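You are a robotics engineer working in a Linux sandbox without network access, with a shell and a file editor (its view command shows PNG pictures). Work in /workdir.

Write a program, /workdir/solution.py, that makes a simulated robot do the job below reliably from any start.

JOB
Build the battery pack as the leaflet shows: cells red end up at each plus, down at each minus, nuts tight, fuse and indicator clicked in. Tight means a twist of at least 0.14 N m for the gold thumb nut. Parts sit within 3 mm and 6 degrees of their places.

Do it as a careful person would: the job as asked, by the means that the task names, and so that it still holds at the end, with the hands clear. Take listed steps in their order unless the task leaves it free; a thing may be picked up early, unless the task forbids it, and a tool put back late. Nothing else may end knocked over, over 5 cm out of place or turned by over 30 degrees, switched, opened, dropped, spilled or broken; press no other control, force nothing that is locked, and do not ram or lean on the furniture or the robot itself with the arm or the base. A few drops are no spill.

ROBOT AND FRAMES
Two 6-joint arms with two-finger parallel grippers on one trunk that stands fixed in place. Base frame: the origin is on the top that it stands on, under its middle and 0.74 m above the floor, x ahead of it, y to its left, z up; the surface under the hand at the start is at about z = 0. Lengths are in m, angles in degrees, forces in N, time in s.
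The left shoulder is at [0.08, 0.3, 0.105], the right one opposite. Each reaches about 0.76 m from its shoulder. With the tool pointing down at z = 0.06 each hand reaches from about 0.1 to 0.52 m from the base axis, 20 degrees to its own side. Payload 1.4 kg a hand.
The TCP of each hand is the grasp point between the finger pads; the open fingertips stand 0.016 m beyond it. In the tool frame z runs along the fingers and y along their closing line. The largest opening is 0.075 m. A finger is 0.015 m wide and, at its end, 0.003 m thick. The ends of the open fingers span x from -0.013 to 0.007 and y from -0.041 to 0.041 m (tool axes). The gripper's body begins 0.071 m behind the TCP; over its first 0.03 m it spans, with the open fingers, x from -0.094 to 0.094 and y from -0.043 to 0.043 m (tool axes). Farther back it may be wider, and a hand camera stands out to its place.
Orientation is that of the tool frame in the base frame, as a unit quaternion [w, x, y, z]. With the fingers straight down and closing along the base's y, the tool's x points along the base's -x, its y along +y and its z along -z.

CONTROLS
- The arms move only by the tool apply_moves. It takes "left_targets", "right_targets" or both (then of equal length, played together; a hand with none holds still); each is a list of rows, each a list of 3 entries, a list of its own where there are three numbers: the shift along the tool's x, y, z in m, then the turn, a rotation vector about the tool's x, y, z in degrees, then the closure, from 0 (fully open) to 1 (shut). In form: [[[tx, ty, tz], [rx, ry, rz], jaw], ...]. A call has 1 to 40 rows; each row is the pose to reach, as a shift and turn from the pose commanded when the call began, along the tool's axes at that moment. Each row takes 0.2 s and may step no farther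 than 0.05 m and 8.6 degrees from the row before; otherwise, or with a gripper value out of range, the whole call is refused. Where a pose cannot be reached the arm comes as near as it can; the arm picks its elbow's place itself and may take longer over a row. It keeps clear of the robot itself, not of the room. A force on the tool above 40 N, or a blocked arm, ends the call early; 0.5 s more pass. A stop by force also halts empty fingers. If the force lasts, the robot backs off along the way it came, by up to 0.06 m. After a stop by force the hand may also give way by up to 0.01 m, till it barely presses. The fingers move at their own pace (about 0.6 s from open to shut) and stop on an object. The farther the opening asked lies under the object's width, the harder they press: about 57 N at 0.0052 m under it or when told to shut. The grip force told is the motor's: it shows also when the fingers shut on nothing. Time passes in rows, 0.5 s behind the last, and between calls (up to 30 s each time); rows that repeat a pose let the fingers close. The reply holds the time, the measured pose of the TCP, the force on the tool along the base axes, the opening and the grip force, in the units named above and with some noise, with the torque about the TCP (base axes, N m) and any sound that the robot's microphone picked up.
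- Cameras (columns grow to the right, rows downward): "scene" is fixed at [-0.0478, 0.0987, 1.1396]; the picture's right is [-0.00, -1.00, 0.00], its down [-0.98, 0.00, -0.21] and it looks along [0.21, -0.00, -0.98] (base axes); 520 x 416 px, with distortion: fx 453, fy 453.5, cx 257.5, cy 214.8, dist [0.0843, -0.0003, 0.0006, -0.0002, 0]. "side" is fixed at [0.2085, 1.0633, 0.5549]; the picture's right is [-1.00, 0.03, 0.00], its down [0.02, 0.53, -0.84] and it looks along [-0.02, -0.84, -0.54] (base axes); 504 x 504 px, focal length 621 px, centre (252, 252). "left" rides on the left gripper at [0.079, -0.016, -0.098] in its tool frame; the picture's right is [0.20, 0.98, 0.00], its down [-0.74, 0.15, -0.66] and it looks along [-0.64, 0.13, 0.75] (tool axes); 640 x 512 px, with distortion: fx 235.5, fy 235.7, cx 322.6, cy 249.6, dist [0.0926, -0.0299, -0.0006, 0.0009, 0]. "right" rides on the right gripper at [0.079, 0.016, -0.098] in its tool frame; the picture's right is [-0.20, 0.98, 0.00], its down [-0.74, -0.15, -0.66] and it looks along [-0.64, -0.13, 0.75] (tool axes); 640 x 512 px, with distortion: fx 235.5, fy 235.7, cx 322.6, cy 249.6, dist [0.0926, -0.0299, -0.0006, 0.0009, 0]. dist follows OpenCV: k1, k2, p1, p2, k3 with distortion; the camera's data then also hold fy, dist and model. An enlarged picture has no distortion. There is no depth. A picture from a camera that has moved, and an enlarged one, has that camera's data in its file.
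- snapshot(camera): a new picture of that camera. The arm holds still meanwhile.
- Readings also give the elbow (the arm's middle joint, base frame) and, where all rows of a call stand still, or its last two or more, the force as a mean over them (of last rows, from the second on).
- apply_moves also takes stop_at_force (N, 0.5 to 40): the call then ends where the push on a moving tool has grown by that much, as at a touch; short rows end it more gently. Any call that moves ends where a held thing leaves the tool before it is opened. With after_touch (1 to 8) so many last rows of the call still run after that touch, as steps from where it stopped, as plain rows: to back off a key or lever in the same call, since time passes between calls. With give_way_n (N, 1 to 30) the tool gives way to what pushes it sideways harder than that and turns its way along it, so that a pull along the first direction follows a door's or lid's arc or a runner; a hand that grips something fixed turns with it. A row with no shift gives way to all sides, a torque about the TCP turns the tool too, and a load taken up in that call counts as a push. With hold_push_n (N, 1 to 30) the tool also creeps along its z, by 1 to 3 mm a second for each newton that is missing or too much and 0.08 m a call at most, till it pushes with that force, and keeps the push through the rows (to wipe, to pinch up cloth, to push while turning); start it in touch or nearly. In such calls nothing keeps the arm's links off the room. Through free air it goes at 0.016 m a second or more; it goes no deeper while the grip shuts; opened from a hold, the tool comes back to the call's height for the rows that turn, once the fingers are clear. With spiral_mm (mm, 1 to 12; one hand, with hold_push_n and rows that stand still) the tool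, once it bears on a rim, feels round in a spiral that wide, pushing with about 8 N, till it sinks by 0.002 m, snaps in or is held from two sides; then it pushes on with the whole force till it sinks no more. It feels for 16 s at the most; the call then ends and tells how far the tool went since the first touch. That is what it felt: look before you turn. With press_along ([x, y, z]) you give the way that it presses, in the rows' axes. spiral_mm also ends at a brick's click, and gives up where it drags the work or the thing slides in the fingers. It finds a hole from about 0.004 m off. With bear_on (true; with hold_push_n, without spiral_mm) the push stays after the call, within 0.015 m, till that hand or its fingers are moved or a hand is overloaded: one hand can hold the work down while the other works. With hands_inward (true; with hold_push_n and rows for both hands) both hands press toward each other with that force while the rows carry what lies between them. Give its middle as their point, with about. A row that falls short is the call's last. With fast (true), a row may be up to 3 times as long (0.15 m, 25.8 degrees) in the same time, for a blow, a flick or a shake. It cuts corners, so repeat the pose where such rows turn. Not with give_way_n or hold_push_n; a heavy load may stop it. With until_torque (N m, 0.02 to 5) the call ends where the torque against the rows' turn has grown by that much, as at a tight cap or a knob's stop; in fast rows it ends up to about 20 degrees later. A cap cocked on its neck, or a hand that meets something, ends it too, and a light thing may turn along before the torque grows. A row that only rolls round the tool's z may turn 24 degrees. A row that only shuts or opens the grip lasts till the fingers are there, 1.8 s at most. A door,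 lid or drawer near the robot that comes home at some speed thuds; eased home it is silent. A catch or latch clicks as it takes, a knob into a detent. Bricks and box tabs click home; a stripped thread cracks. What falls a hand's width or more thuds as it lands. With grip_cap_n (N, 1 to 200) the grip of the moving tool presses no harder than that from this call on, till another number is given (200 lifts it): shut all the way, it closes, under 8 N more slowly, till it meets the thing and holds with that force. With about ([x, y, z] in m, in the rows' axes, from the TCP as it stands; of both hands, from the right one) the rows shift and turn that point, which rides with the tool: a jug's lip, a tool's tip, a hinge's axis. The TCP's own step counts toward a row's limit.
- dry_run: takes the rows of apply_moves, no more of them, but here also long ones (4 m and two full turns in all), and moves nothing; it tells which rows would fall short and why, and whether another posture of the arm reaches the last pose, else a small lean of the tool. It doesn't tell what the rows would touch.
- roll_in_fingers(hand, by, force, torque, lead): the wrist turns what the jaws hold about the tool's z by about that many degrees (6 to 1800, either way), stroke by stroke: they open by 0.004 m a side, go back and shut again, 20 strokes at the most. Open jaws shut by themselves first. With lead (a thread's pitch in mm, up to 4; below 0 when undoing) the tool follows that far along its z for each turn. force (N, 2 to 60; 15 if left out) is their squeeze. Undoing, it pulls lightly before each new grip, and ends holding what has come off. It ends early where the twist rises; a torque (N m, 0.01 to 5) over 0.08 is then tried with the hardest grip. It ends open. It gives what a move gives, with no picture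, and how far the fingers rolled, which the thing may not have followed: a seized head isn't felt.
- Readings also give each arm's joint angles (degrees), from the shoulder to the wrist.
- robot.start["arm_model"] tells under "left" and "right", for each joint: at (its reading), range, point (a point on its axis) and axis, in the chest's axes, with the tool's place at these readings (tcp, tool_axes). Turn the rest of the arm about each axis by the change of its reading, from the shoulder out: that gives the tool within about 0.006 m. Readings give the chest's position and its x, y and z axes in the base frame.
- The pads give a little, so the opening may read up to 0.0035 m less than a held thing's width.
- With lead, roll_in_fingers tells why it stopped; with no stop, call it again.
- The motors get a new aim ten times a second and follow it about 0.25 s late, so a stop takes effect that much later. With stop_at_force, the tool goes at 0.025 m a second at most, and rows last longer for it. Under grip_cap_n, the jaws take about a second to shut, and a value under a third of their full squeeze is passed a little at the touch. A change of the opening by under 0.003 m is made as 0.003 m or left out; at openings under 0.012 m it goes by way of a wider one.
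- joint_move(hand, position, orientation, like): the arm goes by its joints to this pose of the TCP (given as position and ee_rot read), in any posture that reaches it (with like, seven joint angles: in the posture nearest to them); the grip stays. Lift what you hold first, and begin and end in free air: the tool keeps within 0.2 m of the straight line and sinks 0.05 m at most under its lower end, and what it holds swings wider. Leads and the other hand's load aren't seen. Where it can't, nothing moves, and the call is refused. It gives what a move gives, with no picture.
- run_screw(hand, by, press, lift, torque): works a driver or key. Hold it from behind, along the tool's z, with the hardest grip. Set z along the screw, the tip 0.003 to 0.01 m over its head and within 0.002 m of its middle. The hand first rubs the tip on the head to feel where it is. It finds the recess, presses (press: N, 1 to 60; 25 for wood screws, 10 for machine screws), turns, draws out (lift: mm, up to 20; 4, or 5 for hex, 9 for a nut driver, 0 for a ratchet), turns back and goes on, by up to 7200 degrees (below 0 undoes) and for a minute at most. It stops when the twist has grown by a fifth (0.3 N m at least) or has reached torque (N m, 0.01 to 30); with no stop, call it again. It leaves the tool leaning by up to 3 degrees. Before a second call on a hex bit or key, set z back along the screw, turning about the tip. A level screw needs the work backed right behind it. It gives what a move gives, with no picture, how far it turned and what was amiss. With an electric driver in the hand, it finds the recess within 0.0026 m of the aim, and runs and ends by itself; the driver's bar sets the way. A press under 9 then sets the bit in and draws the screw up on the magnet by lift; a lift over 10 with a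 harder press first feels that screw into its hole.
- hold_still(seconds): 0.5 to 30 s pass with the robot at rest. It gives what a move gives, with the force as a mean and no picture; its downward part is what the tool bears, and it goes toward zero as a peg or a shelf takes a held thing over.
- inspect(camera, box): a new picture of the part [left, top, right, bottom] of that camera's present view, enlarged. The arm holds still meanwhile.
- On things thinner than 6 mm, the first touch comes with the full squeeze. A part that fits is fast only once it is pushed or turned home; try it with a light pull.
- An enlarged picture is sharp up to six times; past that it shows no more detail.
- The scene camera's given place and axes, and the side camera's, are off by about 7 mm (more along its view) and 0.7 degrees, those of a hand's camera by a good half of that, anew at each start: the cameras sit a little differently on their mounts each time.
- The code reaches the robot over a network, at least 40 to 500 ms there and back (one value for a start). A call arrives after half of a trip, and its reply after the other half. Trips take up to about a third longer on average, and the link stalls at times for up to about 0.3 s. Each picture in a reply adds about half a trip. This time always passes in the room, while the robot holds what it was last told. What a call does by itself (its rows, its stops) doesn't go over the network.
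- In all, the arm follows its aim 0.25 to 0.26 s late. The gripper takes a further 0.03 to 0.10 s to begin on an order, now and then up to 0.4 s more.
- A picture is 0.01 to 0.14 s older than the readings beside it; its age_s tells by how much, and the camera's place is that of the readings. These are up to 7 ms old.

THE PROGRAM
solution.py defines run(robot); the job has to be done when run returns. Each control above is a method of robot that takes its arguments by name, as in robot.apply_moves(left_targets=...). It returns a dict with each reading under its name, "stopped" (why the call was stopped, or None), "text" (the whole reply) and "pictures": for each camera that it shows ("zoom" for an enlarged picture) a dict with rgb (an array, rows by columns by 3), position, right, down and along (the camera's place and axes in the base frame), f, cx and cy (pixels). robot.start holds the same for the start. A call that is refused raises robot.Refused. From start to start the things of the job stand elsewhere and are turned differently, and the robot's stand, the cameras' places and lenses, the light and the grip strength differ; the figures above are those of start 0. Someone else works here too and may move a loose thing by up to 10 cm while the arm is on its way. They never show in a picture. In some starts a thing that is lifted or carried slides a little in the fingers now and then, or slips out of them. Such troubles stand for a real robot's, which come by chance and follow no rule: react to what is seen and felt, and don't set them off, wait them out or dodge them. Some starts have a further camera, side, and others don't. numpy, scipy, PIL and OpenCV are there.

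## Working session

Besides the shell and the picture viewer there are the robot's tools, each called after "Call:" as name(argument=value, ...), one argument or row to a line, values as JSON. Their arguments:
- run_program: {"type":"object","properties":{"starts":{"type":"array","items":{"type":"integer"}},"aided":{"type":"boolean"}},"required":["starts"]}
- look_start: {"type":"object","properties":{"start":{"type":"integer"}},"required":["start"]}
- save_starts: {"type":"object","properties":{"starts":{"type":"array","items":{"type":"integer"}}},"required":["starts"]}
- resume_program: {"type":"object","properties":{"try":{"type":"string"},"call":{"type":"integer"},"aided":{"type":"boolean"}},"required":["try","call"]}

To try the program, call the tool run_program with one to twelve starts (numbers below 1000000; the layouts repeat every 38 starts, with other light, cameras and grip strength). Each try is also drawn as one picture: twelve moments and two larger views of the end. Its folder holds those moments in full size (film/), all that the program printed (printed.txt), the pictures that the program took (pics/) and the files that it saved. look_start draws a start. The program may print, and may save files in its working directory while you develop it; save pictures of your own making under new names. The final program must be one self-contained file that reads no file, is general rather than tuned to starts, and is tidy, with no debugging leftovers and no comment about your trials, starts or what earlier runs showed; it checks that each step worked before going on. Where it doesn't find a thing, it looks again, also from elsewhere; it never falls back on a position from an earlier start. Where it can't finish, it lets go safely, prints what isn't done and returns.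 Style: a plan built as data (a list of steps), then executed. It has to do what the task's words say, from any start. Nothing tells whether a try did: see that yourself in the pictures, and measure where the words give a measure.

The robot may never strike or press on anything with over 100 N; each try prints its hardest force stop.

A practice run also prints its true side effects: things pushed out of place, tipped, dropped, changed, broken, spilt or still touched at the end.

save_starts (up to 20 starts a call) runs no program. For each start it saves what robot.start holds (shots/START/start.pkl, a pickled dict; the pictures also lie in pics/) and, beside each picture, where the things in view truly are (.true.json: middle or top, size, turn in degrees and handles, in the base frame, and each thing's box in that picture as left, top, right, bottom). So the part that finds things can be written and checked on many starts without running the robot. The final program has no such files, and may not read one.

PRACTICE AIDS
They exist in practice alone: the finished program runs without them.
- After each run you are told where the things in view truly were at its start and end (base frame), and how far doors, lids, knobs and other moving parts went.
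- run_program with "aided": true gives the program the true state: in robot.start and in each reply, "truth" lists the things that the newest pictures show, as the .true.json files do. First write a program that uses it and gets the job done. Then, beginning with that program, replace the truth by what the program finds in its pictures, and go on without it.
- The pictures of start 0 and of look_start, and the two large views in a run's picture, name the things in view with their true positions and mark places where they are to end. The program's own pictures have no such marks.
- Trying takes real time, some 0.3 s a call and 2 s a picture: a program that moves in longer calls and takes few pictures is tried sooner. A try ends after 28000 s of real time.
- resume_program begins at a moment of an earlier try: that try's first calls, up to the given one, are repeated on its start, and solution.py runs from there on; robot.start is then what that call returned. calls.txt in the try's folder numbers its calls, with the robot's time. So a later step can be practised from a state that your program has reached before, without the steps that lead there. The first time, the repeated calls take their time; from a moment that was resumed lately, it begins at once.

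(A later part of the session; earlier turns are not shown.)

```bash
cd /workdir && sleep 5; sed -n 2400,2710p solution.py
```

```text
        self.seat = step.seat
        self.seer = arm
        corners = thing.shape.corners
        self.bottom = corners[(corners @ step.seat[2, :3]).argsort()[:24]]
        for each in self.bench.arms:
            each.heard = ""

    @property
    def clicked(self):
        return self.step.firm and bool(re.search("snap|click", self.arm.heard)) and "pop" not in self.arm.heard

    def tool(self, height):
        return raised(self.on.pose @ self.seat, height) @ inv(self.thing.T)

    def height(self):
        return (inv(self.on.pose) @ self.thing.pose)[2, 3] - self.seat[2, 3]

    def astray(self, wander=np.zeros(3)):
        """How far the part's foot is to the side of its way in."""
        miss = carry(self.thing.pose, self.bottom) - carry(self.on.pose @ self.seat, self.bottom) - wander
        return np.linalg.norm(miss[:, :2], axis=1).max()

    def doubt(self):
        """How unsure it is where the part's foot is, seen from above."""
        frame = self.on.frame().inverse() @ self.thing.frame()
        A = frame.T[:2, :3] @ adjoint(pose(-self.bottom.mean(0)))[:3]
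        return math.sqrt(np.linalg.eigvalsh(A @ self.bench.belief.spread(frame) @ A.T)[-1])

    def look(self, arm, wide=False, untouched=False):
        """Measure the part and the pack in one picture."""
        pack = [thing for thing in self.bench.pack() if thing is not self.thing]
        points = corners_of([self.thing])
        points = corners_of(pack + [self.thing]) if wide else box_round(np.vstack([points, points - self.height() * Z]), 0.025)
        part, *found = self.hands.look(arm, [self.thing] + pack, points, [self.thing] * untouched)
        large = [state for thing, state in zip(pack, found) if thing.shape.radius > LARGE]
        if wide and large[0] == MISSING and SEEN not in large:
            self.bench.lose(pack[0])
            raise Trouble("the base is not where it was")
        return part

    def hemmed_in(self):
        """Whether the other arm stands where this one has to go, to press the part home or to leave it."""
        home = self.arm.pressing(self.tool(-0.005), self.thing.T[:3, 3], PRESSES[-3 if self.step.firm else 0])
        return "other arm" in self.arm.rehearse([home, self.arm.aim_for(self.tool(0.035))])

    def look_from_aside(self):
        """Find the other hand's camera a place from which it sees the part."""
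        other, places = self.bench.other(self.arm), [self.arm.camera.pose[:3, 3]]
        while self.seer is self.arm and len(places) < 3 and self.hands.visit(other, [self.thing, self.on], places):
            places.append(other.camera.pose[:3, 3])
            self.look(other, wide=True, untouched=True)
            if (self.look(other, untouched=True) == SEEN or len(places) == 3) and not self.hemmed_in():
                self.seer = other
        if self.seer is self.arm:
            self.hands.park(other)

    def line_up(self, twin):
        """Bring the part over its seat, and measure both."""
        arm, clear = self.arm, self.step.clear
        self.seat = self.step.seat @ twin
        self.hands.park(self.bench.other(arm))
        self.hands.go(arm, self.tool(clear))
        self.thing.bound_for = self.step
        self.hands.check_held(arm)
        self.look(arm, wide=True)
        if self.thing.shape.radius > LARGE:
            arm.glide(self.tool(clear + 0.004) @ pose((0, 0.035 * np.sign(arm.camera.T[1, 3]), 0)), 0.01)
            self.look(arm, wide=True)
        if arm.chain.room(arm.readings_for(np.array([self.tool(clear), self.tool(0)]))).min() < 0.3:
            raise Moved(f"the {self.thing.kind.name} has shifted in the fingers")
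        arm.glide(self.tool(clear), 0.006)
        arm.settle(self.tool(clear), carry(self.thing.T, self.bottom), within=0.001, tries=3)

    def enter(self, wander):
        """Creep down to the seat's mouth and on, steering sideways; True if the part goes in."""
        arm, mouth = self.arm, self.step.mouth
        aim = self.height()
        for _ in range(16):
            above = self.height() - mouth
            if above < -0.002 or aim < mouth - 0.008:
                break
            aim -= 0.0006 if 0.0005 < above < 0.004 and self.astray(wander) > self.step.play else 0.003
            arm.steer(shifted(self.tool(self.height()), wander), shifted(self.tool(aim), wander))
        return self.height() < mouth - 0.0015

    def lower(self):
        """Let the part down as far as it goes freely."""
        step = self.step
        for beyond in (0.004, 0.009):
            if self.height() > step.let_go + 0.001:
                self.arm.glide(self.tool(step.let_go - beyond), 0.003)

    def goes_in(self, wander):
        """Try the seat once. A push fit that has found the mouth is pressed, since only that shows whether it goes in."""
        step = self.step
        if self.enter(wander):
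            self.lower()
        elif step.firm:
            self.arm.bear_down(self.tool(self.height() - 0.001), self.thing.T[:3, 3], 5)
        self.look(self.seer)
        if step.firm and not self.clicked and self.height() < step.mouth - 0.0002:
            height = self.height()
            self.press(lambda sunk: self.tool(height - sunk), self.thing.T[:3, 3])
            if not self.clicked and self.look(self.seer) == MISSING:
                raise Trouble(f"the {self.thing.kind.name} has turned in the fingers")
        return self.clicked or self.height() < step.let_go + step.spare

    def insert(self, twin):
        """Line the held part up and lower it in; on a miss, lift it, look again and try a little aside."""
        arm, step = self.arm, self.step
        self.line_up(twin)
        over, wander = min(step.mouth + 0.008, step.clear), np.zeros(3)
        try:
            for attempt in range(8):
                arm.glide(self.tool(over), 0.005)
                arm.settle(self.tool(over), carry(self.thing.T, self.bottom), within=0.0008, tries=2)
                self.hands.check_grip(arm)
                self.look(arm)
                if attempt >= 2 or self.doubt() > step.play / 2:
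                    self.look_from_aside()
                if self.goes_in(wander):
                    return
                wander = np.r_[self.bench.rng.normal(0, 0.0002 * attempt, 2), 0]
            raise Trouble(f"the {self.thing.kind.name} does not go in")
        except Trouble:
            if arm.held and self.clicked:
                return
            if arm.held:
                self.bench.misgivings.append((arm, arm.grip_now()))
                arm.glide(raised(arm.pose, step.clear - self.height()), 0.005)
            raise

    def press(self, tool, point):
        """Press harder and harder till the click is heard; tool(sunk) is the tool's pose for the part so far down."""
        arm, start, extra = self.arm, self.arm.pose[2, 3], 0.0
        arm.trim = np.zeros(6)
        with contextlib.suppress(Trouble):
            for force in PRESSES:
                arm.bear_down(tool(start - arm.pose[2, 3] + 0.001), point, force + extra)
                extra = float(np.clip(extra + 0.6 * (force - arm.force[2]), -4, 4))
                if self.clicked or start - arm.pose[2, 3] > 0.009:
                    break
            arm.bear_down(tool(start - arm.pose[2, 3]), point, 0)

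    def press_on_top(self):
        """Press the part home with the shut fingertips."""
        bench, thing = self.bench, self.thing
        options = []
        for arm, yaw, tilt in itertools.product(bench.arms, range(0, 360, 45), (0, 15, -15, 30, -30, 45, -45)):
            touch, tip = fingertip_on(thing.shape.corners[:, 2].max() * Z, yaw, tilt)
            tool = thing.pose @ touch
            q = arm.readings_for(np.array([raised(tool, -0.005), raised(tool, 0.02)]))
            if arm.chain.room(q).min() > JOINT_ROOM:
                pressing = q[:1] + arm.lean(q[0], tip, 24)
                cost = strain(arm.chain.room(q).min()) + crowding(bench.room(arm, q, 0, bench.obstacles([thing])).min())
                cost += 8 * (min(arm.chain.room(pressing)[0], bench.self_room(arm, pressing, hand_skin(arm.side, 0)[0])[0]) < 0)
                options.append((cost + abs(tilt) / 15, arm, touch, tip))
        cost, arm, touch, tip = min(options, key=lambda option: option[0], default=(np.inf,) * 4)
        if np.isinf(cost):
            raise Trouble(f"no hand can press on the {thing.kind.name}")
        self.arm = self.seer = arm
        self.hands.park(bench.other(arm))
        self.hands.go(arm, raised(thing.pose @ touch, 0.02), 0.03)
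        self.look(arm)
        arm.set_jaws(0)
        tool = thing.pose @ touch
        arm.glide(raised(tool, 0.005), 0.004)
        arm.settle(raised(tool, 0.005), [tip], within=0.0008, tries=3)
        arm.glide(raised(tool, -0.002), 0.002)
        height = arm.pose[2, 3] - tool[2, 3]
        self.press(lambda sunk: raised(tool, height - sunk), tip)
        arm.glide(raised(arm.pose, 0.025), 0.006)
        arm.set_jaws(0.04)
        self.expect(0 if self.clicked else self.height())

    def expect(self, height):
        aside = 0.15 if self.thing.kind is NUT else 0.4
        spread = spread_of((aside, aside, 0.5 if self.clicked else 1.0), (0.4, 0.4, 0.01 if self.thing.kind.round else 0.3))
        self.thing.reset(raised(self.seat, height), spread, self.on)
        self.thing.step = self.step

    def leave(self, height=0.0):
        """Let the part go and rise clear of it."""
        self.hands.release(self.arm, self.on)
        self.expect(height)
        self.arm.glide(raised(self.arm.pose, 0.028), 0.006)

    def confirm(self):
        """Make sure that the part is to be seen at its seat."""
        found = self.look(self.seer)
        for arm in (self.arm, self.bench.other(self.arm)):
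            if found != SEEN and self.hands.visit(arm, [self.thing]):
                found = self.look(arm)
        if found == MISSING:
            self.bench.lose(self.thing)
            raise Trouble(f"the {self.thing.kind.name} is not in its seat")


class Screwing:
    """Turns a nut on its stud, stroke by stroke."""

    def __init__(self, hands, nut):
        self.hands, self.bench, self.nut = hands, hands.bench, nut
        self.arm = self.grasp = self.first = self.last = None
        self.twists, self.tight, self.push = [], False, 0

    def height(self):
        return self.nut.T[2, 3] - self.nut.step.seat[2, 3]

    def sweep(self, arm, grasp):
        """The angles between which an arm can turn the nut with a grasp, the greater first."""
        angles = np.arange(-360, 360, 6.0)
        q = arm.readings_for(raised(self.nut.pose @ spin(Z, angles) @ grasp, np.array([0, 0.025])[:, None, None]))
        free = (arm.chain.room(q).min(0) > 3) & np.r_[True, np.abs(np.diff(q[0], axis=0)).max(1) < 30]
        if free.any():
            free[free] = self.bench.room(arm, q[0][free], 36, self.bench.obstacles([self.nut])) > 0.0005
        labels, count = ndimage.label(free)
        runs = [angles[labels == k + 1] for k in range(count)]
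        return [(run[-1], run[0]) for run in runs]

    def turn(self, start, end, rise, step=16, push=0, **options):
        """Swing the tool round the stud, so far above the grasp; gives the angle reached, less if the fingers slip off."""
        angles = np.linspace(start, end, math.ceil(abs(end - start) / step) + 1)[1:]
        try:
            self.arm.follow([self.arm.aim_for(self.tool(a, rise), push) for a in angles], **options)
        except Slipped:
            return min(np.linspace(start, end, 60)[:-1], key=lambda a: gap(self.tool(a, rise), self.arm.pose)[1])
        return end

    def tool(self, turned_to, rise):
        return raised(self.nut.pose @ spin(Z, turned_to) @ self.grasp, rise)

    def catch_thread(self, arm, grasp):
        """With the grip that set the nut on, turn it back a little and then on."""
        self.arm, self.grasp = arm, grasp
        for first, last in self.sweep(arm, grasp):
            if last <= 0 <= first:
                arm.trim = np.zeros(6)
                if self.turn(0, first, -0.004, fast=True) == first:
                    self.turn(first, last, -0.004, fast=True)

    def come_to(self):
        """Choose the hand and the grasp with the longest stroke, and set the open fingers round the nut."""
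        grasps = [(raised(grip.T, 0.0015), grip.cost) for grip in NUT.grips if grip.T[2, 2] < -0.6]
        options = [((first - last) * (1 - 0.12 * cost), arm, grasp, first, last) for arm in self.bench.arms
                   for grasp, cost in grasps for first, last in self.sweep(arm, grasp)]
        merit, self.arm, self.grasp, self.first, self.last = max(options, key=lambda option: option[0], default=(0,) * 5)
        if merit < 20:
            raise Trouble("no hand can turn the nut")
        self.hands.park(self.bench.other(self.arm))
        self.hands.go(self.arm, self.tool(self.first, 0.025), 0.036)
        found = self.look(0.04, must_show=True)
        self.come_level(self.first, 0.016, 0.0015)
        if self.look(0.01)[-1] == found[-1] == MISSING:
            self.bench.lose(self.nut)
            raise Trouble("the nut is not on its stud")

    def look(self, margin, must_show=False):
        things = [self.nut.parent] + self.bench.all_of(BRIDGE) + [self.nut]
        found = self.hands.look(self.arm, things, box_round(corners_of([self.nut]), margin))
        if SEEN not in found[1:] and (must_show or found.count(MISSING) > 1):
            self.bench.lose(self.nut.parent)
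            raise Trouble("the pack is not where it was")
        return found

    def look_at_pack(self):
        """Look while allowing that the pack has turned along."""
        A = adjoint(self.nut.T)
        self.nut.parent.loosen(A @ spread_of((1, 1, 0.01), (0.01, 0.01, 1.5)) @ A.T)
        self.hands.look(self.arm, [self.nut.parent] + self.bench.all_of(BRIDGE), box_round(corners_of([self.nut]), 0.02))

    def wrench(self, end):
        """Turn on by steps, shorter as the twist rises, till the nut is tight; gives the angle reached.

        A pack that turns along is pushed down from then on, and proves the nut tight only if it turns even so."""
        arm, twists, start = self.arm, self.twists, self.nut.parent.pose
        at = to = self.first
        dragged = False
        while at == to > end and not (self.tight or dragged):
            to = max(at - (4 if max(twists[-3:], default=RISING_TWIST) >= RISING_TWIST else 12), end)
            at = self.turn(at, to, 0 if self.push else -0.003, 8, self.push)
            twists.append(arm.torque @ arm.pose[:3, 2] / arm.pose[2, 2])
            self.look_at_pack()
            dragged = gap(start, self.nut.parent.pose)[1] > TURNED_ALONG
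            self.tight = (len(twists) >= 9 and min(twists[-5::2]) > TIGHT_TWIST
                          or dragged and self.push > 0 and max(twists[-3:]) > TIGHT_TWIST)
        if dragged:
            self.push = STEADYING_PUSH
        return at

    def come_level(self, at, rise, within):
        self.arm.glide(self.tool(at, rise), 0.005)
        self.arm.settle(self.tool(at, rise), within=within, tries=2)

    def stroke(self, most, tighten):
        """Grip, turn by so many degrees at most, let go and swing back well over the bridge, looking from both ends."""
        arm, end = self.arm, max(self.last, self.first - most)
        self.come_level(self.first, 0, 0.001)
        arm.set_jaws(0, grip_cap_n=200 if tighten else RUNNING_GRIP)
        if abs(arm.width - NUT.grips[0].width) > 0.004:
            raise Trouble(f"the fingers shut to {in_mm(arm.width)} mm on the nut")
        trim, arm.trim = arm.trim, np.zeros(6)
        at = self.wrench(end) if tighten else self.turn(self.first, end, -0.003, fast=True)
        self.nut.T = raised(self.nut.T, -min(PITCH * (self.first - at) / 360, self.height()))
        self.nut.loosen(spread_of((0.02, 0.02, 0.15), (0.05, 0.05, 0.01)))
        arm.trim = trim
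        arm.glide(self.tool(at, 0))
        arm.set_jaws(0.036)
        self.look(0.02 if tighten else 0.008)
        self.come_level(at, 0.004, 0.002)
        self.turn(at, self.first, 0.004, 22, fast=True)
```

Call:
run_program(
  starts=[228,230,233,237,239,240,243,244,246,248,257,262],
)

```text
start 228: the program ran to its end; ended at 1413 s after 1272 calls; force stops 0; side effects: none; picture: runs/065_start228/film.png
truly, at the start (base frame, m): pack base middle [0.321, 0.236, 0.046], turned 44.0 degrees; lithium cell middle [0.256, 0.032, 0.037], turned -71.0 degrees; lithium cell middle [0.272, -0.017, 0.037], turned -71.0 degrees; lithium cell middle [0.289, -0.066, 0.037], turned -71.0 degrees; lithium cell middle [0.307, 0.049, 0.037], turned -71.0 degrees; lithium cell middle [0.323, 0.0, 0.037], turned -71.0 degrees; lithium cell middle [0.34, -0.049, 0.037], turned -71.0 degrees; spacer frame middle [0.343, 0.529, 0.02], turned -98.0 degrees; contact bridge middle [0.412, 0.519, 0.021], turned -98.0 degrees; gold thumb nut middle [0.132, 0.168, 0.007], turned 106.0 degrees; gold thumb nut middle [0.179, -0.039, 0.007], turned 81.0 degrees; plug-in fuse middle [0.184, 0.363, 0.005], turned -141.0 degrees; charge indicator middle [0.167, 0.26, 0.008], turned 158.0 degrees; switch plate middle [0.37, -0.385, 0.021], turned -90.0 degrees; plate rest middle [0.33, -0.385, 0.009], turned -90.0 degrees; keypad board middle [0.29, -0.385, 0.027], turned -90.0 degrees
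truly, at the end (base frame, m): pack base middle [0.282, 0.25, 0.046], turned 67.0 degrees; lithium cell middle [0.278, 0.239, 0.04], turned -4.0 degrees; lithium cell middle [0.269, 0.218, 0.04], turned 63.0 degrees; lithium cell middle [0.304, 0.303, 0.041], turned -69.0 degrees; lithium cell middle [0.26, 0.197, 0.04], turned -5.0 degrees; lithium cell middle [0.295, 0.282, 0.04], turned 39.0 degrees; lithium cell middle [0.286, 0.261, 0.04], turned 110.0 degrees; spacer frame middle [0.282, 0.25, 0.052], turned -113.0 degrees; contact bridge middle [0.282, 0.25, 0.078], turned 67.0 degrees; gold thumb nut middle [0.25, 0.174, 0.089], turned 86.0 degrees; gold thumb nut middle [0.313, 0.326, 0.089], turned -170.0 degrees; plug-in fuse middle [0.268, 0.216, 0.088], turned 67.0 degrees; charge indicator middle [0.294, 0.278, 0.087], turned 67.0 degrees; fuse holder middle [0.255, 0.475, 0.005], turned -90.0 degrees; keypad board middle [0.29, -0.385, 0.027], turned -90.0 degrees; plate rest middle [0.33, -0.385, 0.009], turned -90.0 degrees
done: cell red end up at plus 1
done: cell red end up at plus 2
done: cell red end up at plus 3
done: cell red end down at minus 1
done: cell red end down at minus 2
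done: cell red end down at minus 3
done: spacer over the cells
done: bridge on the cells
nut 1 on its stud: the fingers shut to 0 mm on the nut
done: nut 1 on its stud
done: nut 2 on its stud
done: both nuts tight
done: fuse clicked in
indicator clicked in: the indicator was moved to where it can be gripped
done: indicator clicked in

start 230: the program ran to its end; ended at 1338 s after 1293 calls; force stops 0; side effects: none; picture: runs/065_start230/film.png
truly, at the start (base frame, m): pack base middle [0.356, 0.07, 0.046], turned 4.0 degrees; lithium cell middle [0.268, -0.072, 0.033], turned 95.0 degrees; lithium cell middle [0.347, -0.167, 0.037], turned -75.0 degrees; lithium cell middle [0.361, -0.217, 0.037], turned -75.0 degrees; lithium cell middle [0.386, -0.103, 0.037], turned -75.0 degrees; lithium cell middle [0.399, -0.153, 0.037], turned -75.0 degrees; lithium cell middle [0.413, -0.203, 0.037], turned -75.0 degrees; spacer frame middle [0.353, 0.265, 0.02], turned -98.0 degrees; contact bridge middle [0.422, 0.256, 0.021], turned -98.0 degrees; gold thumb nut middle [0.261, -0.224, 0.007], turned -92.0 degrees; gold thumb nut middle [0.123, -0.186, 0.007], turned 115.0 degrees; plug-in fuse middle [0.203, 0.304, 0.005], turned -86.0 degrees; charge indicator middle [0.159, 0.135, 0.008], turned 114.0 degrees; frame rest middle [0.388, 0.26, 0.008], turned -98.0 degrees; cell block middle [0.373, -0.16, 0.008], turned -75.0 degrees; fuse holder middle [0.255, 0.225, 0.005], turned -90.0 degrees
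truly, at the end (base frame, m): pack base middle [0.355, 0.071, 0.046], turned 3.0 degrees; lithium cell middle [0.298, 0.069, 0.041], turned 143.0 degrees; lithium cell middle [0.32, 0.07, 0.041], turned -42.0 degrees; lithium cell middle [0.413, 0.074, 0.04], turned -58.0 degrees; lithium cell middle [0.344, 0.071, 0.041], turned -57.0 degrees; lithium cell middle [0.39, 0.073, 0.04], turned -57.0 degrees; lithium cell middle [0.367, 0.072, 0.041], turned -28.0 degrees; spacer frame middle [0.355, 0.071, 0.052], turned -178.0 degrees; contact bridge middle [0.355, 0.072, 0.078], turned 3.0 degrees; gold thumb nut middle [0.273, 0.068, 0.09], turned 173.0 degrees; gold thumb nut middle [0.437, 0.075, 0.089], turned -98.0 degrees; plug-in fuse middle [0.319, 0.07, 0.088], turned 3.0 degrees; charge indicator middle [0.385, 0.073, 0.087], turned 3.0 degrees; fuse holder middle [0.255, 0.225, 0.005], turned -90.0 degrees; keypad board middle [0.29, -0.635, 0.027], turned -90.0 degrees; plate rest middle [0.33, -0.635, 0.009], turned -90.0 degrees
done: cell red end up at plus 1
done: cell red end up at plus 2
done: cell red end up at plus 3
done: cell red end down at minus 1
done: cell red end down at minus 2
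done: cell red end down at minus 3
done: spacer over the cells
done: bridge on the cells
done: nut 1 on its stud
done: nut 2 on its stud
done: both nuts tight
done: fuse clicked in
done: indicator clicked in

start 233: the program ran to its end; ended at 1783 s after 1413 calls; force stops 0; side effects: none; picture: runs/065_start233/film.png
truly, at the start (base frame, m): pack base middle [0.312, -0.031, 0.046], turned 4.0 degrees; lithium cell middle [0.398, -0.216, 0.037], turned -108.0 degrees; lithium cell middle [0.382, -0.265, 0.037], turned -108.0 degrees; lithium cell middle [0.365, -0.315, 0.037], turned -108.0 degrees; lithium cell middle [0.449, -0.233, 0.037], turned -108.0 degrees; lithium cell middle [0.433, -0.282, 0.037], turned -108.0 degrees; lithium cell middle [0.416, -0.332, 0.037], turned -108.0 degrees; spacer frame middle [0.315, 0.242, 0.02], turned -89.0 degrees; contact bridge middle [0.385, 0.242, 0.021], turned -89.0 degrees; gold thumb nut middle [0.091, -0.169, 0.007], turned -29.0 degrees; gold thumb nut middle [0.289, -0.341, 0.007], turned -22.0 degrees; plug-in fuse middle [0.191, 0.302, 0.005], turned 178.0 degrees; charge indicator middle [0.092, 0.164, 0.008], turned -146.0 degrees; cell block middle [0.407, -0.274, 0.008], turned -108.0 degrees; frame rest middle [0.35, 0.242, 0.008], turned -89.0 degrees; fuse holder middle [0.255, 0.175, 0.005], turned -90.0 degrees
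truly, at the end (base frame, m): pack base middle [0.312, -0.032, 0.046], turned 3.0 degrees; lithium cell middle [0.254, -0.035, 0.041], turned -150.0 degrees; lithium cell middle [0.346, -0.029, 0.04], turned -75.0 degrees; lithium cell middle [0.323, -0.031, 0.041], turned 52.0 degrees; lithium cell middle [0.3, -0.032, 0.041], turned -150.0 degrees; lithium cell middle [0.277, -0.033, 0.041], turned -9.0 degrees; lithium cell middle [0.369, -0.028, 0.04], turned -53.0 degrees; spacer frame middle [0.312, -0.032, 0.052], turned 3.0 degrees; contact bridge middle [0.312, -0.031, 0.078], turned 3.0 degrees; gold thumb nut middle [0.393, -0.027, 0.089], turned 128.0 degrees; gold thumb nut middle [0.23, -0.036, 0.09], turned 83.0 degrees; plug-in fuse middle [0.276, -0.033, 0.088], turned 3.0 degrees; charge indicator middle [0.342, -0.029, 0.087], turned 3.0 degrees; blue plug middle [0.201, 0.629, 0.007], turned -90.0 degrees; signal generator middle [0.325, 0.675, 0.048], turned -90.0 degrees; frame rest middle [0.35, 0.242, 0.008], turned -89.0 degrees
done: cell red end up at plus 1
done: cell red end up at plus 2
done: cell red end up at plus 3
done: cell red end down at minus 1
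done: cell red end down at minus 2
done: cell red end down at minus 3
done: spacer over the cells
done: bridge on the cells
done: nut 1 on its stud
nut 2 on its stud: the right arm was stopped: row 1 (row 1: the arm would meet the robot's body; short by 0.003 m and 0.0 degrees)
nut 2 on its stud: the nut was moved to where it can be gripped
done: nut 2 on its stud
done: both nuts tight
done: fuse clicked in
indicator clicked in: the indicator has not clicked in
done: indicator clicked in

start 237: the program ran to its end; ended at 1655 s after 1281 calls; force stops 0; side effects: none; picture: runs/065_start237/film.png
truly, at the start (base frame, m): pack base middle [0.307, 0.094, 0.046], turned 136.0 degrees; lithium cell middle [0.281, -0.108, 0.037], turned -83.0 degrees; lithium cell middle [0.287, -0.16, 0.037], turned -83.0 degrees; lithium cell middle [0.293, -0.212, 0.037], turned -83.0 degrees; lithium cell middle [0.334, -0.102, 0.037], turned -83.0 degrees; lithium cell middle [0.341, -0.154, 0.037], turned -83.0 degrees; lithium cell middle [0.347, -0.205, 0.037], turned -83.0 degrees; spacer frame middle [0.305, 0.302, 0.02], turned -94.0 degrees; contact bridge middle [0.375, 0.297, 0.021], turned -94.0 degrees; gold thumb nut middle [0.089, -0.016, 0.007], turned -58.0 degrees; gold thumb nut middle [0.049, -0.131, 0.007], turned -80.0 degrees; plug-in fuse middle [0.071, 0.43, 0.005], turned 46.0 degrees; charge indicator middle [0.166, 0.225, 0.008], turned -73.0 degrees; frame rest middle [0.34, 0.3, 0.008], turned -94.0 degrees; cell block middle [0.314, -0.157, 0.008], turned -83.0 degrees; fuse holder middle [0.205, 0.325, 0.005], turned -90.0 degrees
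truly, at the end (base frame, m): pack base middle [0.308, 0.095, 0.046], turned 138.0 degrees; lithium cell middle [0.317, 0.087, 0.04], turned -66.0 degrees; lithium cell middle [0.334, 0.072, 0.04], turned -79.0 degrees; lithium cell middle [0.266, 0.134, 0.04], turned -79.0 degrees; lithium cell middle [0.35, 0.056, 0.04], turned -66.0 degrees; lithium cell middle [0.283, 0.118, 0.04], turned -51.0 degrees; lithium cell middle [0.3, 0.103, 0.04], turned -76.0 degrees; spacer frame middle [0.308, 0.095, 0.052], turned 137.0 degrees; contact bridge middle [0.308, 0.095, 0.078], turned 138.0 degrees; gold thumb nut middle [0.369, 0.04, 0.089], turned 79.0 degrees; gold thumb nut middle [0.248, 0.151, 0.089], turned -115.0 degrees; plug-in fuse middle [0.334, 0.07, 0.088], turned 138.0 degrees; charge indicator middle [0.286, 0.115, 0.087], turned 138.0 degrees; keypad board middle [0.24, -0.535, 0.027], turned -90.0 degrees; fuse holder middle [0.205, 0.325, 0.005], turned -90.0 degrees; plate rest middle [0.28, -0.535, 0.009], turned -90.0 degrees
done: cell red end up at plus 1
done: cell red end up at plus 2
done: cell red end up at plus 3
done: cell red end down at minus 1
done: cell red end down at minus 2
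done: cell red end down at minus 3
done: spacer over the cells
done: bridge on the cells
done: nut 1 on its stud
done: nut 2 on its stud
done: both nuts tight
fuse clicked in: the fuse was moved to where it can be gripped
done: fuse clicked in
done: indicator clicked in

start 239: the program ran to its end; ended at 1628 s after 1331 calls; force stops 0; side effects: none; picture: runs/065_start239/film.png
truly, at the start (base frame, m): pack base middle [0.335, -0.055, 0.046], turned -76.0 degrees; lithium cell middle [0.276, -0.199, 0.033], turned -163.0 degrees; lithium cell middle [0.357, -0.309, 0.037], turned -96.0 degrees; lithium cell middle [0.352, -0.36, 0.037], turned -96.0 degrees; lithium cell middle [0.417, -0.263, 0.037], turned -96.0 degrees; lithium cell middle [0.411, -0.315, 0.037], turned -96.0 degrees; lithium cell middle [0.405, -0.366, 0.037], turned -96.0 degrees; spacer frame middle [0.337, 0.223, 0.02], turned -89.0 degrees; contact bridge middle [0.407, 0.224, 0.021], turned -89.0 degrees; gold thumb nut middle [0.123, -0.121, 0.007], turned 94.0 degrees; gold thumb nut middle [0.348, -0.208, 0.007], turned -85.0 degrees; plug-in fuse middle [0.241, 0.255, 0.005], turned 136.0 degrees; charge indicator middle [0.157, 0.177, 0.008], turned -14.0 degrees; cell block middle [0.384, -0.312, 0.008], turned -96.0 degrees; frame rest middle [0.372, 0.223, 0.008], turned -89.0 degrees; fuse holder middle [0.255, 0.175, 0.005], turned -90.0 degrees
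truly, at the end (base frame, m): pack base middle [0.335, -0.056, 0.046], turned -75.0 degrees; lithium cell middle [0.32, 0.0, 0.04], turned -87.0 degrees; lithium cell middle [0.344, -0.089, 0.041], turned -157.0 degrees; lithium cell middle [0.338, -0.067, 0.041], turned -144.0 degrees; lithium cell middle [0.333, -0.045, 0.041], turned -157.0 degrees; lithium cell middle [0.326, -0.023, 0.04], turned -129.0 degrees; lithium cell middle [0.35, -0.112, 0.041], turned -100.0 degrees; spacer frame middle [0.336, -0.056, 0.052], turned -75.0 degrees; contact bridge middle [0.335, -0.056, 0.078], turned -75.0 degrees; gold thumb nut middle [0.356, -0.135, 0.09], turned 116.0 degrees; gold thumb nut middle [0.315, 0.024, 0.089], turned -38.0 degrees; plug-in fuse middle [0.325, -0.021, 0.088], turned -75.0 degrees; charge indicator middle [0.342, -0.085, 0.087], turned -75.0 degrees; cell block middle [0.384, -0.312, 0.008], turned -96.0 degrees; signal generator middle [0.325, 0.675, 0.048], turned -90.0 degrees; keypad board middle [0.29, -0.685, 0.027], turned -90.0 degrees
done: cell red end up at plus 1
done: cell red end up at plus 2
done: cell red end up at plus 3
done: cell red end down at minus 1
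done: cell red end down at minus 2
done: cell red end down at minus 3
done: spacer over the cells
done: bridge on the cells
done: nut 1 on its stud
done: nut 2 on its stud
done: both nuts tight
done: fuse clicked in
done: indicator clicked in

start 240: the program ran to its end; ended at 1516 s after 1390 calls; force stops 0; side effects: none; picture: runs/065_start240/film.png
truly, at the start (base frame, m): pack base middle [0.363, -0.17, 0.046], turned -55.0 degrees; lithium cell middle [0.265, -0.309, 0.037], turned -87.0 degrees; lithium cell middle [0.268, -0.361, 0.037], turned -87.0 degrees; lithium cell middle [0.271, -0.413, 0.037], turned -87.0 degrees; lithium cell middle [0.319, -0.306, 0.037], turned -87.0 degrees; lithium cell middle [0.322, -0.358, 0.037], turned -87.0 degrees; lithium cell middle [0.325, -0.41, 0.037], turned -87.0 degrees; spacer frame middle [0.36, 0.057, 0.02], turned -89.0 degrees; contact bridge middle [0.43, 0.058, 0.021], turned -89.0 degrees; gold thumb nut middle [0.158, -0.191, 0.007], turned -46.0 degrees; gold thumb nut middle [0.176, -0.329, 0.007], turned -30.0 degrees; plug-in fuse middle [0.198, 0.047, 0.005], turned -150.0 degrees; charge indicator middle [0.143, -0.029, 0.008], turned 92.0 degrees; cell block middle [0.295, -0.36, 0.008], turned -87.0 degrees; frame rest middle [0.395, 0.058, 0.008], turned -89.0 degrees; fuse holder middle [0.255, 0.075, 0.005], turned -90.0 degrees
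truly, at the end (base frame, m): pack base middle [0.362, -0.17, 0.046], turned -55.0 degrees; lithium cell middle [0.355, -0.16, 0.04], turned -67.0 degrees; lithium cell middle [0.342, -0.141, 0.04], turned -130.0 degrees; lithium cell middle [0.395, -0.216, 0.04], turned 2.0 degrees; lithium cell middle [0.329, -0.122, 0.041], turned 38.0 degrees; lithium cell middle [0.382, -0.198, 0.04], turned -52.0 degrees; lithium cell middle [0.368, -0.179, 0.04], turned -153.0 degrees; spacer frame middle [0.362, -0.169, 0.052], turned 125.0 degrees; contact bridge middle [0.362, -0.17, 0.078], turned -55.0 degrees; gold thumb nut middle [0.315, -0.103, 0.09], turned -22.0 degrees; gold thumb nut middle [0.409, -0.237, 0.089], turned -22.0 degrees; plug-in fuse middle [0.342, -0.14, 0.088], turned 125.0 degrees; charge indicator middle [0.38, -0.194, 0.087], turned -55.0 degrees; blue plug middle [0.201, 0.529, 0.007], turned -90.0 degrees; cell block middle [0.295, -0.36, 0.008], turned -87.0 degrees; signal generator middle [0.325, 0.575, 0.048], turned -90.0 degrees
done: cell red end up at plus 1
done: cell red end up at plus 2
done: cell red end up at plus 3
done: cell red end down at minus 1
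done: cell red end down at minus 2
done: cell red end down at minus 3
done: spacer over the cells
done: bridge on the cells
done: nut 1 on its stud
done: nut 2 on its stud
done: both nuts tight
fuse clicked in: the left arm was stopped: stopped in row 4 (left hand): the held thing left the tool; the commanded pose is now the measured one
done: fuse clicked in
done: indicator clicked in

start 243: the program ran to its end; ended at 1827 s after 1457 calls; force stops 0; side effects: none; picture: runs/065_start243/film.png
truly, at the start (base frame, m): pack base middle [0.337, 0.039, 0.046], turned -131.0 degrees; lithium cell middle [0.344, -0.115, 0.037], turned -86.0 degrees; lithium cell middle [0.347, -0.167, 0.037], turned -86.0 degrees; lithium cell middle [0.351, -0.219, 0.037], turned -86.0 degrees; lithium cell middle [0.398, -0.112, 0.037], turned -86.0 degrees; lithium cell middle [0.401, -0.164, 0.037], turned -86.0 degrees; lithium cell middle [0.404, -0.216, 0.037], turned -86.0 degrees; spacer frame middle [0.364, 0.323, 0.02], turned -98.0 degrees; contact bridge middle [0.434, 0.313, 0.021], turned -98.0 degrees; gold thumb nut middle [0.277, -0.147, 0.007], turned -60.0 degrees; gold thumb nut middle [0.162, -0.184, 0.007], turned -93.0 degrees; plug-in fuse middle [0.178, 0.167, 0.005], turned 94.0 degrees; charge indicator middle [0.364, 0.195, 0.008], turned 113.0 degrees; frame rest middle [0.399, 0.318, 0.008], turned -98.0 degrees; cell block middle [0.374, -0.166, 0.008], turned -86.0 degrees; fuse holder middle [0.255, 0.275, 0.005], turned -90.0 degrees
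truly, at the end (base frame, m): pack base middle [0.336, 0.037, 0.046], turned -132.0 degrees; lithium cell middle [0.375, 0.08, 0.041], turned -69.0 degrees; lithium cell middle [0.313, 0.012, 0.04], turned -54.0 degrees; lithium cell middle [0.329, 0.029, 0.04], turned -13.0 degrees; lithium cell middle [0.344, 0.046, 0.04], turned -75.0 degrees; lithium cell middle [0.359, 0.063, 0.04], turned 6.0 degrees; lithium cell middle [0.298, -0.005, 0.04], turned -165.0 degrees; spacer frame middle [0.336, 0.037, 0.052], turned -132.0 degrees; contact bridge middle [0.336, 0.037, 0.078], turned -132.0 degrees; gold thumb nut middle [0.391, 0.098, 0.089], turned -79.0 degrees; gold thumb nut middle [0.281, -0.024, 0.089], turned -102.0 degrees; plug-in fuse middle [0.36, 0.064, 0.088], turned 48.0 degrees; charge indicator middle [0.316, 0.015, 0.087], turned -132.0 degrees; keypad board middle [0.29, -0.585, 0.027], turned -90.0 degrees; fuse holder middle [0.255, 0.275, 0.005], turned -90.0 degrees; plate rest middle [0.33, -0.585, 0.009], turned -90.0 degrees
done: cell red end up at plus 1
done: cell red end up at plus 2
done: cell red end up at plus 3
cell red end down at minus 1: the left arm was stopped: stopped in row 20 (left hand): the held thing left the tool; the commanded pose is now the measured one
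cell red end down at minus 1: the cell was moved to where it can be gripped
done: cell red end down at minus 1
done: cell red end down at minus 2
done: cell red end down at minus 3
done: spacer over the cells
done: bridge on the cells
done: nut 1 on its stud
done: nut 2 on its stud
done: both nuts tight
done: fuse clicked in
done: indicator clicked in

start 244: the program ran to its end; ended at 1591 s after 1488 calls; force stops 0; side effects: none; picture: runs/065_start244/film.png
truly, at the start (base frame, m): pack base middle [0.258, 0.107, 0.046], turned -161.0 degrees; lithium cell middle [0.307, -0.034, 0.037], turned -73.0 degrees; lithium cell middle [0.322, -0.084, 0.037], turned -73.0 degrees; lithium cell middle [0.337, -0.134, 0.037], turned -73.0 degrees; lithium cell middle [0.359, -0.019, 0.037], turned -73.0 degrees; lithium cell middle [0.374, -0.069, 0.037], turned -73.0 degrees; lithium cell middle [0.389, -0.118, 0.037], turned -73.0 degrees; spacer frame middle [0.342, 0.345, 0.02], turned -80.0 degrees; contact bridge middle [0.411, 0.358, 0.021], turned -80.0 degrees; gold thumb nut middle [0.12, 0.026, 0.007], turned -173.0 degrees; gold thumb nut middle [0.112, -0.08, 0.007], turned -41.0 degrees; plug-in fuse middle [0.16, 0.341, 0.005], turned 138.0 degrees; charge indicator middle [0.273, 0.218, 0.008], turned 113.0 degrees; frame rest middle [0.377, 0.352, 0.008], turned -80.0 degrees; fuse holder middle [0.255, 0.375, 0.005], turned -90.0 degrees; leaflet middle [0.593, 0.216, 0.133], turned -90.0 degrees
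truly, at the end (base frame, m): pack base middle [0.257, 0.108, 0.046], turned -160.0 degrees; lithium cell middle [0.312, 0.127, 0.041], turned 134.0 degrees; lithium cell middle [0.225, 0.096, 0.04], turned -54.0 degrees; lithium cell middle [0.247, 0.104, 0.041], turned -172.0 degrees; lithium cell middle [0.268, 0.112, 0.041], turned -172.0 degrees; lithium cell middle [0.29, 0.12, 0.041], turned 96.0 degrees; lithium cell middle [0.204, 0.088, 0.04], turned -86.0 degrees; spacer frame middle [0.257, 0.108, 0.052], turned -160.0 degrees; contact bridge middle [0.257, 0.107, 0.078], turned -160.0 degrees; gold thumb nut middle [0.334, 0.136, 0.09], turned -74.0 degrees; gold thumb nut middle [0.18, 0.08, 0.089], turned -58.0 degrees; plug-in fuse middle [0.291, 0.119, 0.088], turned 20.0 degrees; charge indicator middle [0.229, 0.097, 0.087], turned -160.0 degrees; fuse holder middle [0.255, 0.375, 0.005], turned -90.0 degrees; keypad board middle [0.29, -0.485, 0.027], turned -90.0 degrees; plate rest middle [0.33, -0.485, 0.009], turned -90.0 degrees
cell red end up at plus 1: the left arm was stopped: stopped in row 14 (left hand): the held thing left the tool; the commanded pose is now the measured one
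cell red end up at plus 1: the left arm was stopped: stopped in row 8 (left hand): the held thing left the tool; the commanded pose is now the measured one
cell red end up at plus 1: the cell does not go in
done: cell red end up at plus 1
done: cell red end up at plus 2
done: cell red end up at plus 3
done: cell red end down at minus 1
cell red end down at minus 2: the right arm was stopped: stopped in row 6 (right hand): the held thing left the tool; the commanded pose is now the measured one
cell red end down at minus 2: the cell is not where it was
done: cell red end down at minus 2
done: cell red end down at minus 3
done: spacer over the cells
done: bridge on the cells
done: nut 1 on its stud
done: nut 2 on its stud
done: both nuts tight
done: fuse clicked in
done: indicator clicked in

start 246: the program ran to its end; ended at 1784 s after 1288 calls; force stops 0; side effects: none; picture: runs/065_start246/film.png
truly, at the start (base frame, m): pack base middle [0.278, 0.014, 0.046], turned -174.0 degrees; lithium cell middle [0.374, -0.119, 0.037], turned -74.0 degrees; lithium cell middle [0.388, -0.169, 0.037], turned -74.0 degrees; lithium cell middle [0.403, -0.219, 0.037], turned -74.0 degrees; lithium cell middle [0.426, -0.104, 0.037], turned -74.0 degrees; lithium cell middle [0.44, -0.154, 0.037], turned -74.0 degrees; lithium cell middle [0.455, -0.204, 0.037], turned -74.0 degrees; spacer frame middle [0.375, 0.226, 0.02], turned -85.0 degrees; contact bridge middle [0.445, 0.231, 0.021], turned -85.0 degrees; gold thumb nut middle [0.262, -0.084, 0.007], turned 60.0 degrees; gold thumb nut middle [0.309, -0.106, 0.007], turned -66.0 degrees; plug-in fuse middle [0.169, 0.165, 0.005], turned -103.0 degrees; charge indicator middle [0.299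, 0.168, 0.008], turned -43.0 degrees; frame rest middle [0.41, 0.228, 0.008], turned -85.0 degrees; cell block middle [0.414, -0.161, 0.008], turned -74.0 degrees; fuse holder middle [0.255, 0.275, 0.005], turned -90.0 degrees
truly, at the end (base frame, m): pack base middle [0.278, 0.017, 0.046], turned -173.0 degrees; lithium cell middle [0.335, 0.024, 0.04], turned -97.0 degrees; lithium cell middle [0.244, 0.012, 0.041], turned -22.0 degrees; lithium cell middle [0.267, 0.015, 0.041], turned 50.0 degrees; lithium cell middle [0.29, 0.018, 0.041], turned -51.0 degrees; lithium cell middle [0.313, 0.021, 0.04], turned -143.0 degrees; lithium cell middle [0.221, 0.009, 0.041], turned -114.0 degrees; spacer frame middle [0.278, 0.016, 0.052], turned 7.0 degrees; contact bridge middle [0.278, 0.017, 0.078], turned -173.0 degrees; gold thumb nut middle [0.36, 0.027, 0.089], turned -106.0 degrees; gold thumb nut middle [0.197, 0.006, 0.09], turned 59.0 degrees; plug-in fuse middle [0.314, 0.022, 0.088], turned -173.0 degrees; charge indicator middle [0.249, 0.013, 0.087], turned -173.0 degrees; fuse holder middle [0.255, 0.275, 0.005], turned -90.0 degrees; keypad board middle [0.29, -0.585, 0.027], turned -90.0 degrees; plate rest middle [0.33, -0.585, 0.009], turned -90.0 degrees
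done: cell red end up at plus 1
done: cell red end up at plus 2
done: cell red end up at plus 3
done: cell red end down at minus 1
done: cell red end down at minus 2
done: cell red end down at minus 3
done: spacer over the cells
done: bridge on the cells
done: nut 1 on its stud
done: nut 2 on its stud
done: both nuts tight
done: fuse clicked in
done: indicator clicked in

start 248: the program ran to its end; ended at 1522 s after 1344 calls; force stops 0; side effects: none; picture: runs/065_start248/film.png
truly, at the start (base frame, m): pack base middle [0.294, 0.045, 0.046], turned -170.0 degrees; lithium cell middle [0.259, -0.032, 0.033], turned -165.0 degrees; lithium cell middle [0.329, -0.197, 0.037], turned -102.0 degrees; lithium cell middle [0.318, -0.248, 0.037], turned -102.0 degrees; lithium cell middle [0.28, -0.093, 0.033], turned 33.0 degrees; lithium cell middle [0.381, -0.209, 0.037], turned -102.0 degrees; lithium cell middle [0.37, -0.26, 0.037], turned -102.0 degrees; spacer frame middle [0.364, 0.348, 0.02], turned -108.0 degrees; contact bridge middle [0.431, 0.326, 0.021], turned -108.0 degrees; gold thumb nut middle [0.34, -0.073, 0.007], turned 133.0 degrees; gold thumb nut middle [0.27, -0.249, 0.007], turned -85.0 degrees; plug-in fuse middle [0.213, 0.265, 0.005], turned -111.0 degrees; charge indicator middle [0.336, 0.16, 0.008], turned -14.0 degrees; frame rest middle [0.397, 0.337, 0.008], turned -108.0 degrees; cell block middle [0.355, -0.203, 0.008], turned -102.0 degrees; fuse holder middle [0.255, 0.275, 0.005], turned -90.0 degrees
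truly, at the end (base frame, m): pack base middle [0.293, 0.049, 0.046], turned -173.0 degrees; lithium cell middle [0.349, 0.056, 0.04], turned -98.0 degrees; lithium cell middle [0.259, 0.044, 0.041], turned -66.0 degrees; lithium cell middle [0.281, 0.047, 0.041], turned 50.0 degrees; lithium cell middle [0.304, 0.05, 0.041], turned 40.0 degrees; lithium cell middle [0.327, 0.054, 0.04], turned -26.0 degrees; lithium cell middle [0.236, 0.042, 0.041], turned -25.0 degrees; spacer frame middle [0.293, 0.049, 0.052], turned -173.0 degrees; contact bridge middle [0.292, 0.05, 0.078], turned -173.0 degrees; gold thumb nut middle [0.374, 0.059, 0.089], turned 1.0 degrees; gold thumb nut middle [0.211, 0.039, 0.09], turned 153.0 degrees; plug-in fuse middle [0.328, 0.054, 0.088], turned -173.0 degrees; charge indicator middle [0.262, 0.046, 0.087], turned -173.0 degrees; keypad board middle [0.29, -0.585, 0.027], turned -90.0 degrees; fuse holder middle [0.255, 0.275, 0.005], turned -90.0 degrees; plate rest middle [0.33, -0.585, 0.009], turned -90.0 degrees
done: cell red end up at plus 1
done: cell red end up at plus 2
done: cell red end up at plus 3
done: cell red end down at minus 1
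done: cell red end down at minus 2
done: cell red end down at minus 3
done: spacer over the cells
done: bridge on the cells
done: nut 1 on its stud
done: nut 2 on its stud
done: both nuts tight
done: fuse clicked in
done: indicator clicked in

start 257: the program ran to its end; ended at 1831 s after 1319 calls; force stops 0; side effects: pack fuse is still touched; picture: runs/065_start257/film.png
truly, at the start (base frame, m): pack base middle [0.268, 0.016, 0.046], turned 102.0 degrees; lithium cell middle [0.324, -0.141, 0.037], turned -90.0 degrees; lithium cell middle [0.324, -0.193, 0.037], turned -90.0 degrees; lithium cell middle [0.324, -0.245, 0.037], turned -90.0 degrees; lithium cell middle [0.378, -0.141, 0.037], turned -90.0 degrees; lithium cell middle [0.378, -0.193, 0.037], turned -90.0 degrees; lithium cell middle [0.29, -0.351, 0.033], turned -131.0 degrees; spacer frame middle [0.268, 0.247, 0.02], turned -99.0 degrees; contact bridge middle [0.338, 0.237, 0.021], turned -99.0 degrees; gold thumb nut middle [0.244, -0.199, 0.007], turned -37.0 degrees; gold thumb nut middle [0.238, -0.282, 0.007], turned -94.0 degrees; plug-in fuse middle [0.103, 0.155, 0.005], turned 118.0 degrees; charge indicator middle [0.185, 0.069, 0.008], turned 79.0 degrees; frame rest middle [0.303, 0.242, 0.008], turned -99.0 degrees; cell block middle [0.351, -0.193, 0.008], turned -90.0 degrees; fuse holder middle [0.205, 0.225, 0.005], turned -90.0 degrees
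truly, at the end (base frame, m): pack base middle [0.269, 0.017, 0.046], turned 102.0 degrees; lithium cell middle [0.281, -0.039, 0.04], turned 28.0 degrees; lithium cell middle [0.261, 0.051, 0.04], turned -62.0 degrees; lithium cell middle [0.256, 0.073, 0.041], turned -125.0 degrees; lithium cell middle [0.271, 0.006, 0.04], turned -62.0 degrees; lithium cell middle [0.267, 0.028, 0.041], turned -124.0 degrees; lithium cell middle [0.276, -0.017, 0.04], turned -68.0 degrees; spacer frame middle [0.268, 0.017, 0.052], turned -78.0 degrees; contact bridge middle [0.269, 0.017, 0.078], turned 102.0 degrees; gold thumb nut middle [0.286, -0.063, 0.089], turned 2.0 degrees; gold thumb nut middle [0.251, 0.097, 0.089], turned 111.0 degrees; plug-in fuse middle [0.231, 0.131, 0.114], turned -77.0 degrees; charge indicator middle [0.185, 0.069, 0.008], turned 79.0 degrees; fuse holder middle [0.205, 0.225, 0.005], turned -90.0 degrees; frame rest middle [0.303, 0.242, 0.008], turned -99.0 degrees; cell block middle [0.351, -0.193, 0.008], turned -90.0 degrees
done: cell red end up at plus 1
done: cell red end up at plus 2
done: cell red end up at plus 3
done: cell red end down at minus 1
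done: cell red end down at minus 2
done: cell red end down at minus 3
done: spacer over the cells
done: bridge on the cells
nut 1 on its stud: the nut is not where it was
done: nut 1 on its stud
done: nut 2 on its stud
done: both nuts tight
fuse clicked in: the fuse was moved to where it can be gripped
fuse clicked in: the robot itself is in the left arm's way
fuse clicked in: the robot itself is in the left arm's way
fuse clicked in: the robot itself is in the left arm's way
fuse clicked in: the robot itself is in the left arm's way
fuse clicked in: the robot itself is in the left arm's way
fuse clicked in: the robot itself is in the left arm's way
fuse clicked in: the robot itself is in the left arm's way
fuse clicked in: the robot itself is in the left arm's way
fuse clicked in: the robot itself is in the left arm's way
fuse clicked in: the robot itself is in the left arm's way
fuse clicked in: the robot itself is in the left arm's way
fuse clicked in: the robot itself is in the left arm's way
fuse clicked in: the robot itself is in the left arm's way
fuse clicked in: the robot itself is in the left arm's way
fuse clicked in: the robot itself is in the left arm's way
gave up: the robot itself is in the left arm's way
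not done: fuse clicked in; indicator clicked in
the hands could not be cleared: the robot itself is in the left arm's way

start 262: the program ran to its end; ended at 1451 s after 1377 calls; force stops 0; side effects: none; picture: runs/065_start262/film.png
truly, at the start (base frame, m): pack base middle [0.308, -0.047, 0.046], turned 177.0 degrees; lithium cell middle [0.352, -0.154, 0.037], turned -115.0 degrees; lithium cell middle [0.33, -0.201, 0.037], turned -115.0 degrees; lithium cell middle [0.308, -0.248, 0.037], turned -115.0 degrees; lithium cell middle [0.401, -0.176, 0.037], turned -115.0 degrees; lithium cell middle [0.379, -0.223, 0.037], turned -115.0 degrees; lithium cell middle [0.357, -0.271, 0.037], turned -115.0 degrees; spacer frame middle [0.278, 0.185, 0.02], turned -86.0 degrees; contact bridge middle [0.348, 0.19, 0.021], turned -86.0 degrees; gold thumb nut middle [0.124, -0.112, 0.007], turned -122.0 degrees; gold thumb nut middle [0.185, -0.199, 0.007], turned 14.0 degrees; plug-in fuse middle [0.155, 0.275, 0.005], turned -157.0 degrees; charge indicator middle [0.133, 0.118, 0.011], turned 138.0 degrees; cell block middle [0.355, -0.212, 0.008], turned -115.0 degrees; frame rest middle [0.313, 0.187, 0.008], turned -86.0 degrees; fuse holder middle [0.18, 0.144, 0.005], turned -112.0 degrees
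truly, at the end (base frame, m): pack base middle [0.307, -0.047, 0.046], turned 177.0 degrees; lithium cell middle [0.365, -0.05, 0.041], turned 2.0 degrees; lithium cell middle [0.319, -0.047, 0.041], turned 2.0 degrees; lithium cell middle [0.297, -0.046, 0.041], turned 7.0 degrees; lithium cell middle [0.273, -0.045, 0.04], turned -73.0 degrees; lithium cell middle [0.342, -0.049, 0.041], turned 8.0 degrees; lithium cell middle [0.251, -0.044, 0.04], turned 7.0 degrees; spacer frame middle [0.307, -0.047, 0.052], turned -3.0 degrees; contact bridge middle [0.307, -0.048, 0.078], turned 177.0 degrees; gold thumb nut middle [0.389, -0.052, 0.09], turned -15.0 degrees; gold thumb nut middle [0.226, -0.042, 0.089], turned 2.0 degrees; plug-in fuse middle [0.343, -0.05, 0.088], turned -3.0 degrees; charge indicator middle [0.277, -0.046, 0.087], turned 177.0 degrees; keypad board middle [0.24, -0.635, 0.027], turned -90.0 degrees; plate rest middle [0.28, -0.635, 0.009], turned -90.0 degrees; blue plug middle [0.151, 0.679, 0.007], turned -90.0 degrees
done: cell red end up at plus 1
done: cell red end up at plus 2
done: cell red end up at plus 3
done: cell red end down at minus 1
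done: cell red end down at minus 2
done: cell red end down at minus 3
done: spacer over the cells
done: bridge on the cells
done: nut 1 on its stud
done: nut 2 on its stud
done: both nuts tight
fuse clicked in: the fuse was moved to where it can be gripped
done: fuse clicked in
done: indicator clicked in
```

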